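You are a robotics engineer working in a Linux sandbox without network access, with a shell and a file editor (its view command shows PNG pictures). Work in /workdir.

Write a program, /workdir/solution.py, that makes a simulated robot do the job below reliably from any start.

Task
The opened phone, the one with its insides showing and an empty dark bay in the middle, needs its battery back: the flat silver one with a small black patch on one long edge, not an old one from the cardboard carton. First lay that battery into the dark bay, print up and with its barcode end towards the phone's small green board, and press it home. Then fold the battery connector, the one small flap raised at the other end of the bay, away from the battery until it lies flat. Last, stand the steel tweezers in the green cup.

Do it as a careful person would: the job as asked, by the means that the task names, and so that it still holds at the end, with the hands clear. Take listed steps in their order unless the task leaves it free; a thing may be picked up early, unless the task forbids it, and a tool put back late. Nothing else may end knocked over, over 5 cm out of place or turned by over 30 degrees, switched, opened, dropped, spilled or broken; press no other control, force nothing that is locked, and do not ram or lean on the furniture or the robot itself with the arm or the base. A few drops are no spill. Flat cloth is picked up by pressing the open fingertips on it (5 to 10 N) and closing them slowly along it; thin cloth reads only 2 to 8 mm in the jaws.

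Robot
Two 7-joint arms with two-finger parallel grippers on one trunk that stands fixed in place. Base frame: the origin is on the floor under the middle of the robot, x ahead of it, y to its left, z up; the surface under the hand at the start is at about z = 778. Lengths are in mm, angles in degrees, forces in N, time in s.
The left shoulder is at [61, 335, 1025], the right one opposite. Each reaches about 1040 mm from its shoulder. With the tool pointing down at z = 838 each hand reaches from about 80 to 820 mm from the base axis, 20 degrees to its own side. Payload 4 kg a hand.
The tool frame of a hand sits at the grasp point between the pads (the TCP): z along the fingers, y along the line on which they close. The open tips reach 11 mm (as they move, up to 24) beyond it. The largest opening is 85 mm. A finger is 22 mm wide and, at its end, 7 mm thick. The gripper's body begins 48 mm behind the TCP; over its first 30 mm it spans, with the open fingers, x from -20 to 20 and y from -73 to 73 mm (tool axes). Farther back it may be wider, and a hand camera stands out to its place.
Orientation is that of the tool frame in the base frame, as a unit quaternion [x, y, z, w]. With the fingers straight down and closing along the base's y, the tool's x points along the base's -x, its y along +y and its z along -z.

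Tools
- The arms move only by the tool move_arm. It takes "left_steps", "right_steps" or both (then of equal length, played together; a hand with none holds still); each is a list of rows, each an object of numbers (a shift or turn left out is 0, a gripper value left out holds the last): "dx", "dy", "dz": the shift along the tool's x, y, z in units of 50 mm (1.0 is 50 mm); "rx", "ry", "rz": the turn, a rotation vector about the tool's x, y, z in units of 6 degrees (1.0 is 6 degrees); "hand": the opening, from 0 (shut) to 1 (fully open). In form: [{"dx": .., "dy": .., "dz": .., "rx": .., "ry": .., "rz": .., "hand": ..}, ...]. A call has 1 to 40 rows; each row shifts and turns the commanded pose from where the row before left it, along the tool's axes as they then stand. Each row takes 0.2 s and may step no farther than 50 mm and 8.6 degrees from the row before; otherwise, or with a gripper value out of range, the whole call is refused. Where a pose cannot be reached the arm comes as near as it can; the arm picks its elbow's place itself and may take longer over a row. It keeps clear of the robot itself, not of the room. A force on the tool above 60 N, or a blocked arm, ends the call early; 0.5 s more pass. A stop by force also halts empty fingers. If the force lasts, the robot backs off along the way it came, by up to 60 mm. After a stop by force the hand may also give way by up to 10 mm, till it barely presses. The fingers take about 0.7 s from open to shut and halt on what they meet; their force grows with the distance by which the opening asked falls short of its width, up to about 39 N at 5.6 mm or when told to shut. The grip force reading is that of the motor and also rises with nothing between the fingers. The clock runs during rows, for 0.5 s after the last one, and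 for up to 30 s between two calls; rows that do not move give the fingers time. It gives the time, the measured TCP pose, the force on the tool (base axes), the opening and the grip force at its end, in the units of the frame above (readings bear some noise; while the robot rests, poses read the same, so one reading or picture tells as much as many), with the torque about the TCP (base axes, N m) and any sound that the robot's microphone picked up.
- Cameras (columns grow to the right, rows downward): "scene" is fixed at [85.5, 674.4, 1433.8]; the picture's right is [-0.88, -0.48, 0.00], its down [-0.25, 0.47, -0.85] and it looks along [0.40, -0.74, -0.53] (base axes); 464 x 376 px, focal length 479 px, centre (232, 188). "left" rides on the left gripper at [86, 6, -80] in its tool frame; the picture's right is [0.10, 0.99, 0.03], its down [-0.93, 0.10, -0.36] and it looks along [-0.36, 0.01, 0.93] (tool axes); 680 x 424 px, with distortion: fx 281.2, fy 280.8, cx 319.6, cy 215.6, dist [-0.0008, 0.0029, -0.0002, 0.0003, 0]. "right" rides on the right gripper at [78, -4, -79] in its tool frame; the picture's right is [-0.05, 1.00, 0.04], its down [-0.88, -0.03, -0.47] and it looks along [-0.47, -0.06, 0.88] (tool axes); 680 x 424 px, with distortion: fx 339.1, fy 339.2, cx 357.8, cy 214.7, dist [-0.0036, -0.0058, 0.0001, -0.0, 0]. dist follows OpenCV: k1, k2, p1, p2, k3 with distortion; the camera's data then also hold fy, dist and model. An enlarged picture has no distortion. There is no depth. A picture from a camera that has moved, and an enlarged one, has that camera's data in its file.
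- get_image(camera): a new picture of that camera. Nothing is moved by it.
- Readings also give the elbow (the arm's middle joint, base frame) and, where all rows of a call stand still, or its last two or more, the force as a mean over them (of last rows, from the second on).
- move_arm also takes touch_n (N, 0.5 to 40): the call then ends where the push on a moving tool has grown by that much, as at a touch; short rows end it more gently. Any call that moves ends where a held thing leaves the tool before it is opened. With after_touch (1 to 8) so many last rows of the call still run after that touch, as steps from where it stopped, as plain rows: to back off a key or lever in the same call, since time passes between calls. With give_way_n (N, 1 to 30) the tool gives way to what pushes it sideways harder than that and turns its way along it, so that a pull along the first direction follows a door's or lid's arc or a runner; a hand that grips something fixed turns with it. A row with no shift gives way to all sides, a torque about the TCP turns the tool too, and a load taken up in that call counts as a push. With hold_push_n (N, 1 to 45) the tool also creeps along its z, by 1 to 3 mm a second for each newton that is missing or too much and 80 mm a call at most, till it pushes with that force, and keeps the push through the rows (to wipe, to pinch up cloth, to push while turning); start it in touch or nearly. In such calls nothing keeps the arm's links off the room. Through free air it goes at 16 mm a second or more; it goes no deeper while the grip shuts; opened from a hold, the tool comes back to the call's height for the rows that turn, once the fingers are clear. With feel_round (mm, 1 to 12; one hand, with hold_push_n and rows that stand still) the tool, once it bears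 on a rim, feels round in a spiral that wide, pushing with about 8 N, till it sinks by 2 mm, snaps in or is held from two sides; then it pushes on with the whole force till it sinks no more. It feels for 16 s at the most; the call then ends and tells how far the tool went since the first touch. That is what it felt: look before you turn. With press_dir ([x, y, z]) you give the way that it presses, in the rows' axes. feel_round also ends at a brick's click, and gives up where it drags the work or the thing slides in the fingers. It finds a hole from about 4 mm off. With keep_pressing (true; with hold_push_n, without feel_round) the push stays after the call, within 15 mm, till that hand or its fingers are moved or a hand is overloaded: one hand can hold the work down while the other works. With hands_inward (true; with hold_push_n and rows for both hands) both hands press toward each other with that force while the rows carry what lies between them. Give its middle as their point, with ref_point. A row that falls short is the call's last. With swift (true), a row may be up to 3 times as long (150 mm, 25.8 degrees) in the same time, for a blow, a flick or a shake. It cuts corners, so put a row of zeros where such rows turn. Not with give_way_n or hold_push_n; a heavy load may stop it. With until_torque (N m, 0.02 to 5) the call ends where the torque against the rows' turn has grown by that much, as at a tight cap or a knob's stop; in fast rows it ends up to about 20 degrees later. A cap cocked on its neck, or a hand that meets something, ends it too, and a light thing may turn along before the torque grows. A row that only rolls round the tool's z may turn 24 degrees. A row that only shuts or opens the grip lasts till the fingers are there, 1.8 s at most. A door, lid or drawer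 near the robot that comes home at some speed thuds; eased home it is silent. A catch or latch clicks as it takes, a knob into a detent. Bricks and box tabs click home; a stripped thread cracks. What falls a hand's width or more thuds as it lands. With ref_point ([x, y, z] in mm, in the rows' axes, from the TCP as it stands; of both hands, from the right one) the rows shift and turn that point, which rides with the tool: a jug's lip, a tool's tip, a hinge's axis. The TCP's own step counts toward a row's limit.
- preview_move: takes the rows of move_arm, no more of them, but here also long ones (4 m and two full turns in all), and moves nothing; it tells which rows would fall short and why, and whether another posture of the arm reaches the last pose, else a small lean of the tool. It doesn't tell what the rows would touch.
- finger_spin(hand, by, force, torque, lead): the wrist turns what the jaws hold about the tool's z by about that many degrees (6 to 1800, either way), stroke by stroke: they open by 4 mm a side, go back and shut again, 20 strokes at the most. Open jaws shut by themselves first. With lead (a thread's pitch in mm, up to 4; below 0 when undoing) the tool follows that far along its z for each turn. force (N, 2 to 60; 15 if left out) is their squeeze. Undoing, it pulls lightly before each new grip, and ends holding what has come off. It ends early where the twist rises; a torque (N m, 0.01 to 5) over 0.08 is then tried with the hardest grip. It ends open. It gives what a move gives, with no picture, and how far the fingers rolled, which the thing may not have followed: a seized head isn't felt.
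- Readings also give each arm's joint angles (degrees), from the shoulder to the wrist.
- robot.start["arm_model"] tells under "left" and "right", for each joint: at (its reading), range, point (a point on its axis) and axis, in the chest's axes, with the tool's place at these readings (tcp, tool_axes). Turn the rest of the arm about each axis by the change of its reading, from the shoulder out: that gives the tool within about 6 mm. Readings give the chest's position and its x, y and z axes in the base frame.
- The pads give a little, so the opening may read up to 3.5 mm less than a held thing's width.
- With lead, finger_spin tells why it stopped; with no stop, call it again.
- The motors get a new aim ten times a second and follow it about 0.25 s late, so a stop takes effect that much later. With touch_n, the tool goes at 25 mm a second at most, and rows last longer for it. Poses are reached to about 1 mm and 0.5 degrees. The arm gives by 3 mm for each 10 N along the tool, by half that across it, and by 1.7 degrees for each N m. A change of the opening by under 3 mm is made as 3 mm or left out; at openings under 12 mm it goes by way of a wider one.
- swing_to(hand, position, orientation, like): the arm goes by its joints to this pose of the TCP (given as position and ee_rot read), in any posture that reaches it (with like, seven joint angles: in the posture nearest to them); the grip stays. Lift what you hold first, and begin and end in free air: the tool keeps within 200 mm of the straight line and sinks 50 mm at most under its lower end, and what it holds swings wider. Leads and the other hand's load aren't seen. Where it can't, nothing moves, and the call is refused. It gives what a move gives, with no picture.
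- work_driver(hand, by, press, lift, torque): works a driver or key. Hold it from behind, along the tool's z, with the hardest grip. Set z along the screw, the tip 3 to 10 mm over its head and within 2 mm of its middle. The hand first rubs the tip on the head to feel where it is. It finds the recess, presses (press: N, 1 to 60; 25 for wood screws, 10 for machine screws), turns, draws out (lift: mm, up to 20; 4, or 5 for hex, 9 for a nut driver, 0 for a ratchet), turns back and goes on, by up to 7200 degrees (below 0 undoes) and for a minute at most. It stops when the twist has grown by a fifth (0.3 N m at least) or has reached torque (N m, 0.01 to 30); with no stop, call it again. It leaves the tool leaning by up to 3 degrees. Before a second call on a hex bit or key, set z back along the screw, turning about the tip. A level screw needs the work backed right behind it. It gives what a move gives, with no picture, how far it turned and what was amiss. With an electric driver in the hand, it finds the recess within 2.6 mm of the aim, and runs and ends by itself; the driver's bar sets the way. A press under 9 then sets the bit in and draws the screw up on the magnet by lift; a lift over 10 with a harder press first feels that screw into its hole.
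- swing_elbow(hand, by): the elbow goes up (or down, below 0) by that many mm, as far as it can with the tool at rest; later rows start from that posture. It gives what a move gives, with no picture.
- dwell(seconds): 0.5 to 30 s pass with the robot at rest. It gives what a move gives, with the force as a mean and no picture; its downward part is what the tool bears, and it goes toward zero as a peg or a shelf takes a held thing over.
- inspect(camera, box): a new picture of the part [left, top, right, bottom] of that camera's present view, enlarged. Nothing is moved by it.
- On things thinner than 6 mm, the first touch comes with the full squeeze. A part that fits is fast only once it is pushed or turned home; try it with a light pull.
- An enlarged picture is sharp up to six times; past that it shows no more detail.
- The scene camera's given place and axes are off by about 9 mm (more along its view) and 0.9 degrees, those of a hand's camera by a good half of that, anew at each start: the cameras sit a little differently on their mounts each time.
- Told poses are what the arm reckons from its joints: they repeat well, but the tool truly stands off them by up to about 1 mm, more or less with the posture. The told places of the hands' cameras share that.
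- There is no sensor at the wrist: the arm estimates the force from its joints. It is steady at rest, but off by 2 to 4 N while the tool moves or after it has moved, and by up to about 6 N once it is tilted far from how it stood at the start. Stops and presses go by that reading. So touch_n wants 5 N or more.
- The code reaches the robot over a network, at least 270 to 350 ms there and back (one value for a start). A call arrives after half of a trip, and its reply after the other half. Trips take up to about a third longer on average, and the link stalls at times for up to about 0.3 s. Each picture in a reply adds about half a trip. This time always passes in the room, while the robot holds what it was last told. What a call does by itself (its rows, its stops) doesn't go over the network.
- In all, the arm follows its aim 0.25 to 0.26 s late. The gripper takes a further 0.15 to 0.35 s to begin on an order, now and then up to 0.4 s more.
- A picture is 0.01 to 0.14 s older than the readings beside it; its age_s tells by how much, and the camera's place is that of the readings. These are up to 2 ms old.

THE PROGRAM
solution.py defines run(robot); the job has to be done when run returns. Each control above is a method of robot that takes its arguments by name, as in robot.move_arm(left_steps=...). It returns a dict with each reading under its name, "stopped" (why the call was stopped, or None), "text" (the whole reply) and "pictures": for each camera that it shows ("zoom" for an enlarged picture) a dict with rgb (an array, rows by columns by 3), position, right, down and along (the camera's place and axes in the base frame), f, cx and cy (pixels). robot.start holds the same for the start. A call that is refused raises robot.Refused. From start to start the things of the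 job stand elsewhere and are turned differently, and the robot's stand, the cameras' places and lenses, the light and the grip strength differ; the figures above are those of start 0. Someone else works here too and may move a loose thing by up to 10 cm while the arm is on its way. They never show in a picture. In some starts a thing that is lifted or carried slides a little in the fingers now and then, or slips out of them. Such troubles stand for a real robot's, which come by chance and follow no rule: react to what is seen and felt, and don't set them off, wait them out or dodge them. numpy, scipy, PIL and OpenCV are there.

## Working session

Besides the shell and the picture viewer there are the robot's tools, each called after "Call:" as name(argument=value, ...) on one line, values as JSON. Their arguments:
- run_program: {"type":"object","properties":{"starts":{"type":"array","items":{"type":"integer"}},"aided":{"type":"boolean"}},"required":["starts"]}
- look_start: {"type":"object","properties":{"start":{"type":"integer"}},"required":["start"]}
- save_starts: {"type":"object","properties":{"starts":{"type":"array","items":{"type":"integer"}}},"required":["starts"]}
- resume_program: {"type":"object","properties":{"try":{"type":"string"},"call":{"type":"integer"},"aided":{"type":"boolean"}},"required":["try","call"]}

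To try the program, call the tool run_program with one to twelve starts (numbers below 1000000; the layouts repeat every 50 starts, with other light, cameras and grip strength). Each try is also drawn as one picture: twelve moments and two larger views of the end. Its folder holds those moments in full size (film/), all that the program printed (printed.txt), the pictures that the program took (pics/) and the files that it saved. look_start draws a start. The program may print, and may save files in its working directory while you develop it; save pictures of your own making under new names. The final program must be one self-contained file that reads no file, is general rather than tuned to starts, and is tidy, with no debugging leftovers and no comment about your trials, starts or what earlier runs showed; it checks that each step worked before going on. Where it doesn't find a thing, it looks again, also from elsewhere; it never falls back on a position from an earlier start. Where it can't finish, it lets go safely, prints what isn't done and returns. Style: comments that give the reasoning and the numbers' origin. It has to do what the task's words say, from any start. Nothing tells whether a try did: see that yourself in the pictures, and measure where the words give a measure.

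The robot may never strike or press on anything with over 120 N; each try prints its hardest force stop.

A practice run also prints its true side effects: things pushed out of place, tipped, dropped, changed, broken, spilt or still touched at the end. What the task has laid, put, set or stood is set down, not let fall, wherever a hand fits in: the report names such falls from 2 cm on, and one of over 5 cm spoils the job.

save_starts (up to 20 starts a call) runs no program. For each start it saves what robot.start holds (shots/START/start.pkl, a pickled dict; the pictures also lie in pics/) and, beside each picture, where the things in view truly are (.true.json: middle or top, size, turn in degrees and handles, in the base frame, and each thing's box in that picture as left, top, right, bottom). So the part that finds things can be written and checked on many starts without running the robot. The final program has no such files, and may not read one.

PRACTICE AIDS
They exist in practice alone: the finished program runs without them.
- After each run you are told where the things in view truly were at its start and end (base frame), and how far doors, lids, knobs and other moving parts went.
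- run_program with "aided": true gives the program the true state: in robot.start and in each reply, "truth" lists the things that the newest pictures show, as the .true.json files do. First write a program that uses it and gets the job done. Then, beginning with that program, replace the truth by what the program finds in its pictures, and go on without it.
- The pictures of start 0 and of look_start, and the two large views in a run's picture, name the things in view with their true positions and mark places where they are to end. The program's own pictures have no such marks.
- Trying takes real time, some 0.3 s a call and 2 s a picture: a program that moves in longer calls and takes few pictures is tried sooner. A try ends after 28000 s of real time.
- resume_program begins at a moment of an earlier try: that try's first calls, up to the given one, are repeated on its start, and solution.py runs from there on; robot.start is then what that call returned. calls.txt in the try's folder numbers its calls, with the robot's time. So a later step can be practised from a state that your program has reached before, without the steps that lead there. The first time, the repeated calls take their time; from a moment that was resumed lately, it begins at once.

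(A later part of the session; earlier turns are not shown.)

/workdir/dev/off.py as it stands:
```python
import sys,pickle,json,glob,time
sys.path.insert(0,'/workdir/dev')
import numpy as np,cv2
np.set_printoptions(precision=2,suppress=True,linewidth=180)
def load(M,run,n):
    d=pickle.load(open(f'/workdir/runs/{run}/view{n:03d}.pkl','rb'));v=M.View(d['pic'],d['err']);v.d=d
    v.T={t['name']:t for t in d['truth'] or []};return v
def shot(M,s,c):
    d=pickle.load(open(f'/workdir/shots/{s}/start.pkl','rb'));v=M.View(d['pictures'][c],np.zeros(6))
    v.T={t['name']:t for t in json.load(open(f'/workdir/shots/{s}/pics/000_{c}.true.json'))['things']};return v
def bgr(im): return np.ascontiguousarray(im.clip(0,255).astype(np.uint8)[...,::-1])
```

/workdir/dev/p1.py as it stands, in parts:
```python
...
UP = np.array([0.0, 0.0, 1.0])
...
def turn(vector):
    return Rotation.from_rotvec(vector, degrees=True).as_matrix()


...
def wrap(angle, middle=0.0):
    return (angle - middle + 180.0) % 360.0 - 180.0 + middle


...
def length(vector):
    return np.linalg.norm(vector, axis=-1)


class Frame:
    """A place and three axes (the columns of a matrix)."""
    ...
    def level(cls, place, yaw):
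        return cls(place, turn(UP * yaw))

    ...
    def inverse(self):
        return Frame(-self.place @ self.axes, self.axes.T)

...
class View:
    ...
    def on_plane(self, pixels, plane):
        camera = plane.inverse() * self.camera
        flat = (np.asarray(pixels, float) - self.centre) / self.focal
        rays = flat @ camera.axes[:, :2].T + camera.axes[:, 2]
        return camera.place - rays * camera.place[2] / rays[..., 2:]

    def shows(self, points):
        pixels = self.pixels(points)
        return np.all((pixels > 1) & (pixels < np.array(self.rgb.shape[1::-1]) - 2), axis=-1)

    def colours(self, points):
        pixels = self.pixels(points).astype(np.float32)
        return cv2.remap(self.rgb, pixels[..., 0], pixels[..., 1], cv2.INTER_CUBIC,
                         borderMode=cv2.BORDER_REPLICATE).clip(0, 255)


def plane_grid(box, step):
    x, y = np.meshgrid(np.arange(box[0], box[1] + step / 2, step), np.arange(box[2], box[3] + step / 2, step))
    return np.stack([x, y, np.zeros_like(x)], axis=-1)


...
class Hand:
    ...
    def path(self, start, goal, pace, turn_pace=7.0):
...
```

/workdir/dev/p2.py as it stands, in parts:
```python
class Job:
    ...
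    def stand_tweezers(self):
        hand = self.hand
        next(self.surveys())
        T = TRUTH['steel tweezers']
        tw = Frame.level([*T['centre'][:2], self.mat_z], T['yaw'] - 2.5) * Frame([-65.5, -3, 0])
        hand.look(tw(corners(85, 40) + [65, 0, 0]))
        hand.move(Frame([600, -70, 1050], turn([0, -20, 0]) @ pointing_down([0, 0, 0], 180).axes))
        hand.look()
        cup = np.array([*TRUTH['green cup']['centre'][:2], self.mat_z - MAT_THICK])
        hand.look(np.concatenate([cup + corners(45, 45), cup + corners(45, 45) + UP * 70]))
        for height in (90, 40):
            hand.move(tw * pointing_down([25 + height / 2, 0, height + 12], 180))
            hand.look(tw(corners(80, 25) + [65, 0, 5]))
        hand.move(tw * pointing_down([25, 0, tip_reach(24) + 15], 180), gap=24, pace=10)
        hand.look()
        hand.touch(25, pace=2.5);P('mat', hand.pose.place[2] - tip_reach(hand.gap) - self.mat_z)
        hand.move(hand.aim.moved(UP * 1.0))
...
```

View /workdir/v/a.png

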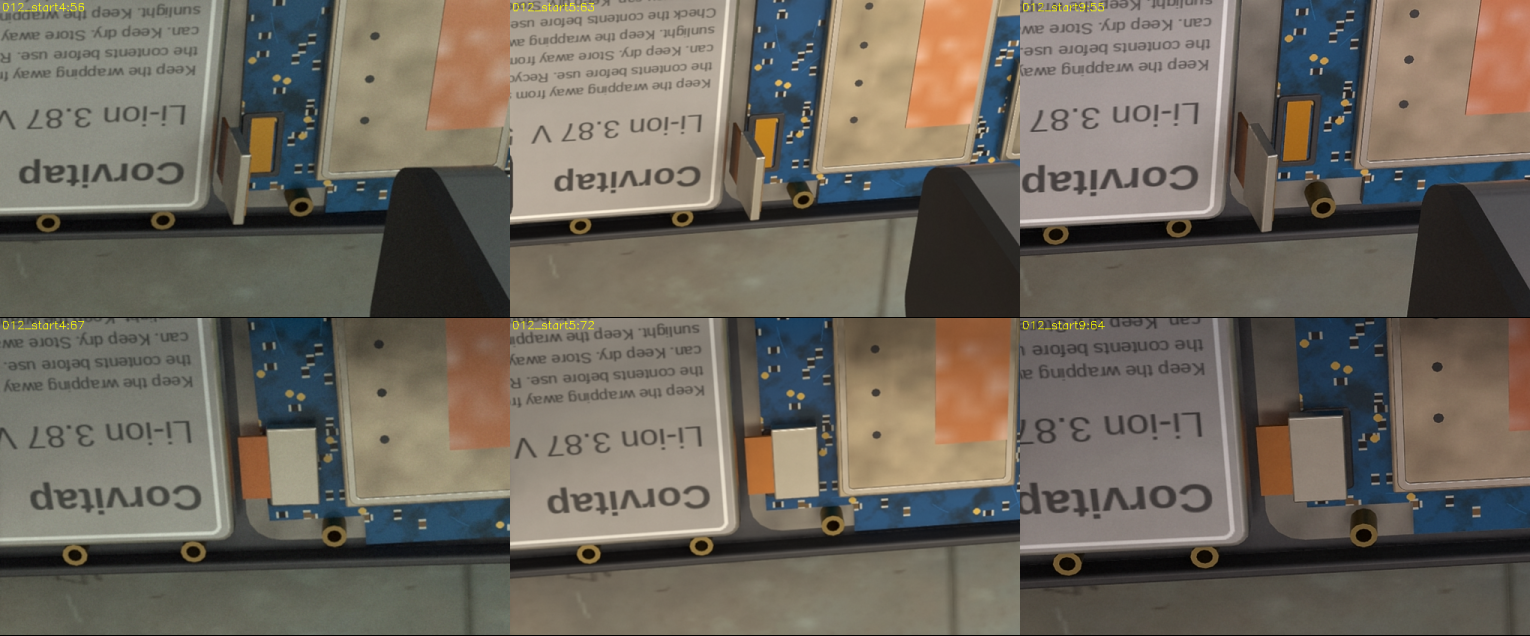

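```bash
cd /workdir && cat > dev/v2.py <<'E'
from p1 import *
TWEEZERS_LONG = 131.0
CUP_HEIGHT = 70.0
CUP_RADII = (20.5, 29.5)

def leg_offset(along):
    return 0.7 + 5.2 * along / TWEEZERS_LONG

def match_tweezers(view, around, reach, yaws, step):
    """around: frame of the guessed joined end, on the support"""
    along, across = step
    slope = turn([0, 4.5, 0])
    x, y = np.meshgrid(np.arange(36, 146, along), np.arange(-8, 8.01, across))
    legs = [np.float32(np.maximum(0, 1 - abs(y - side * leg_offset(x)) / 0.6) * np.where(x < TWEEZERS_LONG, 1, -1)) for side in (-1, 1)]
    gx, gy = np.meshgrid(np.arange(36 - reach[0], 146 + reach[0], along), np.arange(-8 - reach[1], 8.01 + reach[1], across))
    grid = np.stack([gx, gy, np.full_like(gx, 6.0)], -1)
    k = round(1.5 / across)
    found = []
    for yaw in yaws:
        plane = Frame.level(around.place, around.yaw + yaw)
        grey = np.log(view.colours(plane(grid)).mean(-1) + 20)
        ridge = np.clip(grey - np.maximum(np.roll(grey, k, 0), np.roll(grey, -k, 0)), 0, 0.1) * 10 * view.shows(plane(grid))
        score = np.minimum(*(cv2.matchTemplate(np.float32(ridge), leg / leg.clip(0).sum(), cv2.TM_CCORR) for leg in legs))
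        best = np.unravel_index(score.argmax(), score.shape)
        found.append((score[best], Frame.level(plane(grid[best] - [36, -8, 6]), plane.yaw)))
    kept = []
    for score, frame in sorted(found, key=lambda item: -item[0]):
        if all(length(frame.place - other.place) > 40 or abs(wrap(frame.yaw - other.yaw)) > 30 for _, other in kept):
            kept.append((score, frame))
    return kept[:3]

def lime(rgb):
    hue, sat, val = np.moveaxis(cv2.cvtColor(cv2.GaussianBlur(rgb, (0, 0), 0.7), cv2.COLOR_RGB2HSV), -1, 0)
    return (hue > 62) & (hue < 115) & (sat > 0.42) & (val > 30)

def cup_outline(foot, scale=1.0):
    angles = np.radians(np.arange(0, 360, 10))
    ring = np.stack([np.cos(angles), np.sin(angles), 0 * angles], -1)
    return foot + scale * np.concatenate([ring * CUP_RADII[0], ring * CUP_RADII[1] + UP * CUP_HEIGHT])

def find_cup(view, bench_z, show=False):
    mask = ndimage.binary_opening(lime(view.rgb), iterations=1)
    labels, count = ndimage.label(ndimage.binary_dilation(mask, iterations=3))
    angles = np.radians(np.arange(0, 360, 15))
    ways = np.stack([np.cos(angles), np.sin(angles)])
    out=[]
    for n in range(1, count + 1):
        pixels = np.argwhere(mask & (labels == n))[:, ::-1]
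        if len(pixels) < 100:
            continue
        extent = (pixels @ ways).max(0) + 0.5
        first = view.on_plane(pixels.mean(0), Frame(UP * (bench_z + CUP_HEIGHT / 2)))[:2]
        mm = length(np.append(first, bench_z) - view.camera.place) / view.focal[0]
        fit = least_squares(lambda x: np.append(mm * ((view.pixels(cup_outline([*x[:2], bench_z], x[2])) @ ways).max(0) - extent), (x[2]-1)*30), [*first, 1.0], loss="soft_l1")
        hull=cv2.contourArea(cv2.convexHull(np.float32(view.pixels(cup_outline([*fit.x[:2], bench_z], fit.x[2])))))
        out.append((fit.x, np.round([np.mean(abs(fit.fun)), abs(fit.fun).max(), len(pixels)/hull],2)))
    return out
E
cat > /tmp/t.py <<'E'
import sys;sys.path.insert(0,'/workdir/dev')
from off import *
import v2 as M
M.Frame.__repr__ = lambda s: '<%.1f %.1f %.1f y%.1f>' % (*s.place, s.yaw)
for run,ns,mat in (('012_start4',(70,71,76,78,80),776),('012_start5',(75,76,81,83,85),774),('012_start9',(67,68,73,75,77),777)):
    for i,n in enumerate(ns):
        v=load(M,run,n);T=v.T['steel tweezers']
        tw=M.Frame.level([*T['centre'][:2],mat],T['yaw'])*M.Frame([-65.5,-2.7,0])
        t=time.time()
        if i==0: r=M.match_tweezers(v,M.Frame([440,30,mat]),(250,220),range(360),(4,0.5))
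        else: r=M.match_tweezers(v,tw,(15,8),np.arange(-4,4.1,0.25),(1.5,0.2))
        print(run,n,[(round(float(s),2),tw.inverse()*f) for s,f in r],'%.1f'%(time.time()-t))
for run,ns,mat in (('012_start4',(70,73,74,88,90,96),776),('012_start5',(75,78,79,101),774),('012_start9',(67,70,71,93),777)):
    for n in ns:
        v=load(M,run,n);print(run,n,v.T.get('green cup',{}).get('centre'),M.find_cup(v,mat-3))
for s in range(20):
    v=shot(M,s,'scene');c=v.T['green cup']['centre'];print(s,c,str(M.find_cup(v,c[2]-35)).replace('array',''))
E
python3 /tmp/t.py
```

```text
012_start4 70 [(0.84, <7.5 -3.8 0.0 y3.0>), (0.4, <-25.3 -93.5 0.0 y-82.0>), (0.31, <95.7 -70.8 0.0 y169.0>)] 8.4
012_start4 71 [(0.93, <4.6 -2.8 0.0 y2.5>)] 0.1
012_start4 76 [(0.94, <1.5 0.0 0.0 y0.5>)] 0.1
012_start4 78 [(0.92, <1.5 -0.2 0.0 y0.5>)] 0.1
012_start4 80 [(0.91, <1.5 -0.6 0.0 y1.0>)] 0.1
012_start5 75 [(0.78, <0.9 -2.3 0.0 y2.0>), (0.39, <-84.0 -24.7 0.0 y-107.0>), (0.34, <-31.7 -93.3 0.0 y-90.0>)] 7.6
012_start5 76 [(0.92, <1.5 -1.6 0.0 y1.5>)] 0.1
012_start5 81 [(0.94, <0.0 0.4 0.0 y-0.0>)] 0.1
012_start5 83 [(0.91, <1.5 0.0 0.0 y0.2>)] 0.1
012_start5 85 [(0.93, <1.5 0.4 0.0 y-0.0>)] 0.1
012_start9 67 [(0.88, <4.4 -4.2 0.0 y2.0>), (0.48, <-40.0 -0.9 0.0 y0.0>), (0.41, <76.8 -75.8 0.0 y163.0>)] 7.6
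012_start9 68 [(0.91, <1.6 -3.5 0.0 y2.0>)] 0.1
012_start9 73 [(0.94, <0.0 -1.0 0.0 y0.5>)] 0.1
012_start9 75 [(0.91, <1.5 -1.2 0.0 y0.5>)] 0.1
012_start9 77 [(0.55, <1.5 -1.4 0.0 y0.5>)] 0.1
012_start4 70 [862.0, -46.0, 808.0] [(array([436.49, 301.2 ,   0.68]), array([ 9.12, 23.37,  0.87])), (array([496.26, 315.21,   0.41]), array([ 3.71, 17.59,  0.66])), (array([ 482.18, -124.71,    0.42]), array([ 3.45, 17.3 ,  0.44])), (array([ 495.42, -279.25,    0.26]), array([ 3.42, 22.23,  0.75])), (array([606.8 , 329.56,   1.3 ]), array([ 26.01, 103.29,   0.99])), (array([864.36, -43.49,   1.01]), array([0.42, 1.3 , 0.98]))]
012_start4 73 [862.0, -46.0, 808.0] [(array([862.77, -44.58,   1.  ]), array([0.27, 1.09, 0.98]))]
012_start4 74 [862.0, -46.0, 808.0] [(array([862.55, -44.24,   1.01]), array([0.11, 0.41, 1.  ]))]
012_start4 88 [862.0, -46.0, 808.0] [(array([944.63, -34.01,  -0.57]), array([ 6.65, 47.09,  0.79])), (array([922.12,   8.81,  -0.42]), array([ 5.03, 42.48,  0.49]))]
012_start4 90 [862.0, -46.0, 808.0] [(array([894.11, -25.39,  -0.63]), array([ 3.68, 49.05,  0.53]))]
012_start4 96 [861.0, -47.0, 808.0] [(array([860.88, -46.01,   1.01]), array([0.22, 0.62, 0.92]))]
012_start5 75 [981.0, -18.0, 806.0] []
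012_start5 78 [981.0, -18.0, 806.0] [(array([ 542.1 , -185.68,    0.4 ]), array([ 4.25, 17.93,  0.27])), (array([981.07, -17.01,   1.03]), array([0.39, 1.3 , 0.96]))]
012_start5 79 [981.0, -18.0, 806.0] [(array([980.27, -16.6 ,   1.02]), array([0.2 , 0.59, 0.99]))]
012_start5 101 [981.0, -18.0, 806.0] [(array([980.21, -16.96,   1.02]), array([0.15, 0.6 , 0.99]))]
012_start9 67 [902.0, -317.0, 809.0] [(array([ 544.25, -257.33,    0.25]), array([ 4.06, 22.4 ,  0.88])), (array([635.78, 312.26,   0.5 ]), array([ 3.36, 14.91,  1.11]))]
012_start9 70 [902.0, -317.0, 809.0] [(array([ 543.64, -247.46,    0.37]), array([ 3.38, 18.87,  0.34])), (array([ 547.48, -107.99,   -0.43]), array([ 5.28, 43.05,  0.25])), (array([ 904.13, -319.77,    1.03]), array([0.64, 1.44, 0.97]))]
012_start9 71 [902.0, -317.0, 809.0] [(array([ 902.52, -315.96,    1.02]), array([0.17, 0.49, 1.  ]))]
012_start9 93 [902.0, -317.0, 809.0] [(array([ 902.34, -316.94,    1.02]), array([0.13, 0.54, 0.95]))]
0 [833.0, -25.0, 813.0] [(([806.8 ,   3.99,   0.97]), ([0.47, 1.73, 0.96]))]
1 [935.0, -36.0, 811.0] [(([941.97, -23.88,   0.98]), ([0.78, 3.57, 0.92]))]
2 [893.0, -180.0, 822.0] [(([ 890.46, -184.91,    1.04]), ([0.39, 1.64, 0.97]))]
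3 [918.0, -107.0, 817.0] [(([ 938.12, -110.14,    1.05]), ([0.41, 1.83, 0.97]))]
4 [862.0, -46.0, 808.0] [(([860.17, -58.29,   1.  ]), ([0.38, 1.63, 0.97]))]
5 [981.0, -18.0, 806.0] [(([569.19, 355.5 ,   2.03]), ([17.14, 44.18,  0.7 ])), (([993.36, -21.02,   1.01]), ([0.37, 1.38, 0.96]))]
6 [786.0, -193.0, 823.0] [(([ 785.32, -196.4 ,    1.05]), ([0.41, 1.48, 0.98]))]
7 [908.0, -140.0, 824.0] [(([ 917.29, -125.35,    1.01]), ([0.33, 1.11, 0.97]))]
8 [954.0, -63.0, 821.0] [(([963.94, -69.59,   1.02]), ([0.43, 1.13, 0.66]))]
9 [902.0, -317.0, 809.0] [(([ 914.74, -313.76,    1.01]), ([0.57, 1.54, 0.96]))]
10 [838.0, -27.0, 822.0] [(([466.07, 429.87,   1.97]), ([27.31, 67.87,  0.66])), (([835.68, -18.62,   1.04]), ([0.6 , 1.58, 0.96]))]
11 [825.0, -272.0, 820.0] [(([499.81, 293.17,   1.22]), ([ 9.6 , 24.93,  0.74])), (([ 817.62, -262.03,    1.05]), ([0.59, 2.35, 0.96]))]
12 [870.0, -62.0, 811.0] [(([863.02, -51.24,   1.01]), ([0.49, 1.53, 0.97]))]
13 [804.0, -94.0, 817.0] [(([816.14, -75.31,   0.99]), ([0.39, 1.67, 0.97]))]
14 [841.0, -230.0, 821.0] [(([523.98, 282.16,   2.2 ]), ([28.38, 77.14,  0.52])), (([ 840.44, -241.2 ,    1.03]), ([0.69, 2.15, 0.72]))]
15 [803.0, -59.0, 817.0] [(([533.14, 332.9 ,   1.04]), ([ 8.53, 29.64,  0.47])), (([800.17, -55.  ,   1.02]), ([0.45, 1.36, 0.99]))]
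16 [913.0, -165.0, 815.0] [(([554.21, 370.03,   0.72]), ([ 7.87, 16.86,  0.47])), (([ 911.94, -164.73,    1.  ]), ([0.61, 2.11, 0.97]))]
17 [922.0, 137.0, 812.0] [(([931.03, 128.85,   0.99]), ([0.62, 1.58, 0.71]))]
18 [873.0, -177.0, 823.0] [(([579.99, 250.89,   2.04]), ([29.16, 74.56,  0.49])), (([ 885.37, -174.59,    1.02]), ([0.41, 1.11, 0.97]))]
19 [842.0, 30.0, 812.0] [(([845.3 ,  47.91,   1.02]), ([0.88, 2.18, 0.97]))]
```

```bash
cd /workdir
cat > /tmp/t.py <<'E'
import sys;sys.path.insert(0,'/workdir/dev')
from off import *
import p1 as M
ims=[]
for run,ns,ph in (('012_start4',(56,67,66),(419.15,39.73,781.26,-93.08)),('012_start5',(63,72,71),(452.97,124.36,779.29,-90.12)),('012_start9',(55,64,63),(477.27,70.36,782.37,-94.94))):
    row=[]
    for n in ns:
        v=load(M,run,n);f=M.Frame.level(ph[:3],ph[3])
        im=v.colours(f(M.plane_grid((-55,-35,8,33),0.1)))
        row.append(bgr(im))
        print([v.colours(f(np.array([[[x,y,0.]]])))[0,0].round() for x,y in ((-47,22),(-43,22),(-47,14),(-43,15))])
    ims.append(np.hstack(row))
cv2.imwrite('/workdir/v/a.png',np.hstack(ims))
E
python3 /tmp/t.py
```

```text
[array([111.,  95.,  74.], dtype=float32), array([48., 53., 52.], dtype=float32), array([38., 42., 45.], dtype=float32), array([41., 61., 78.], dtype=float32)]
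[array([167., 161., 141.], dtype=float32), array([150.,  93.,  53.], dtype=float32), array([41., 65., 82.], dtype=float32), array([101.,  95.,  82.], dtype=float32)]
[array([157., 151., 132.], dtype=float32), array([141.,  87.,  53.], dtype=float32), array([61., 78., 86.], dtype=float32), array([94., 91., 77.], dtype=float32)]
[array([35., 40., 48.], dtype=float32), array([111.,  98.,  81.], dtype=float32), array([53., 50., 49.], dtype=float32), array([88., 89., 82.], dtype=float32)]
[array([186., 171., 143.], dtype=float32), array([178., 109.,  55.], dtype=float32), array([177., 173., 157.], dtype=float32), array([119., 105.,  87.], dtype=float32)]
[array([181., 168., 139.], dtype=float32), array([176., 108.,  54.], dtype=float32), array([146., 146., 145.], dtype=float32), array([117., 103.,  86.], dtype=float32)]
[array([160., 101.,  28.], dtype=float32), array([93., 84., 72.], dtype=float32), array([39., 58., 76.], dtype=float32), array([107.,  98.,  91.], dtype=float32)]
[array([140., 128., 114.], dtype=float32), array([130.,  77.,  39.], dtype=float32), array([34., 52., 71.], dtype=float32), array([94., 81., 72.], dtype=float32)]
[array([150., 134., 122.], dtype=float32), array([140.,  83.,  41.], dtype=float32), array([34., 52., 71.], dtype=float32), array([97., 87., 78.], dtype=float32)]
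```

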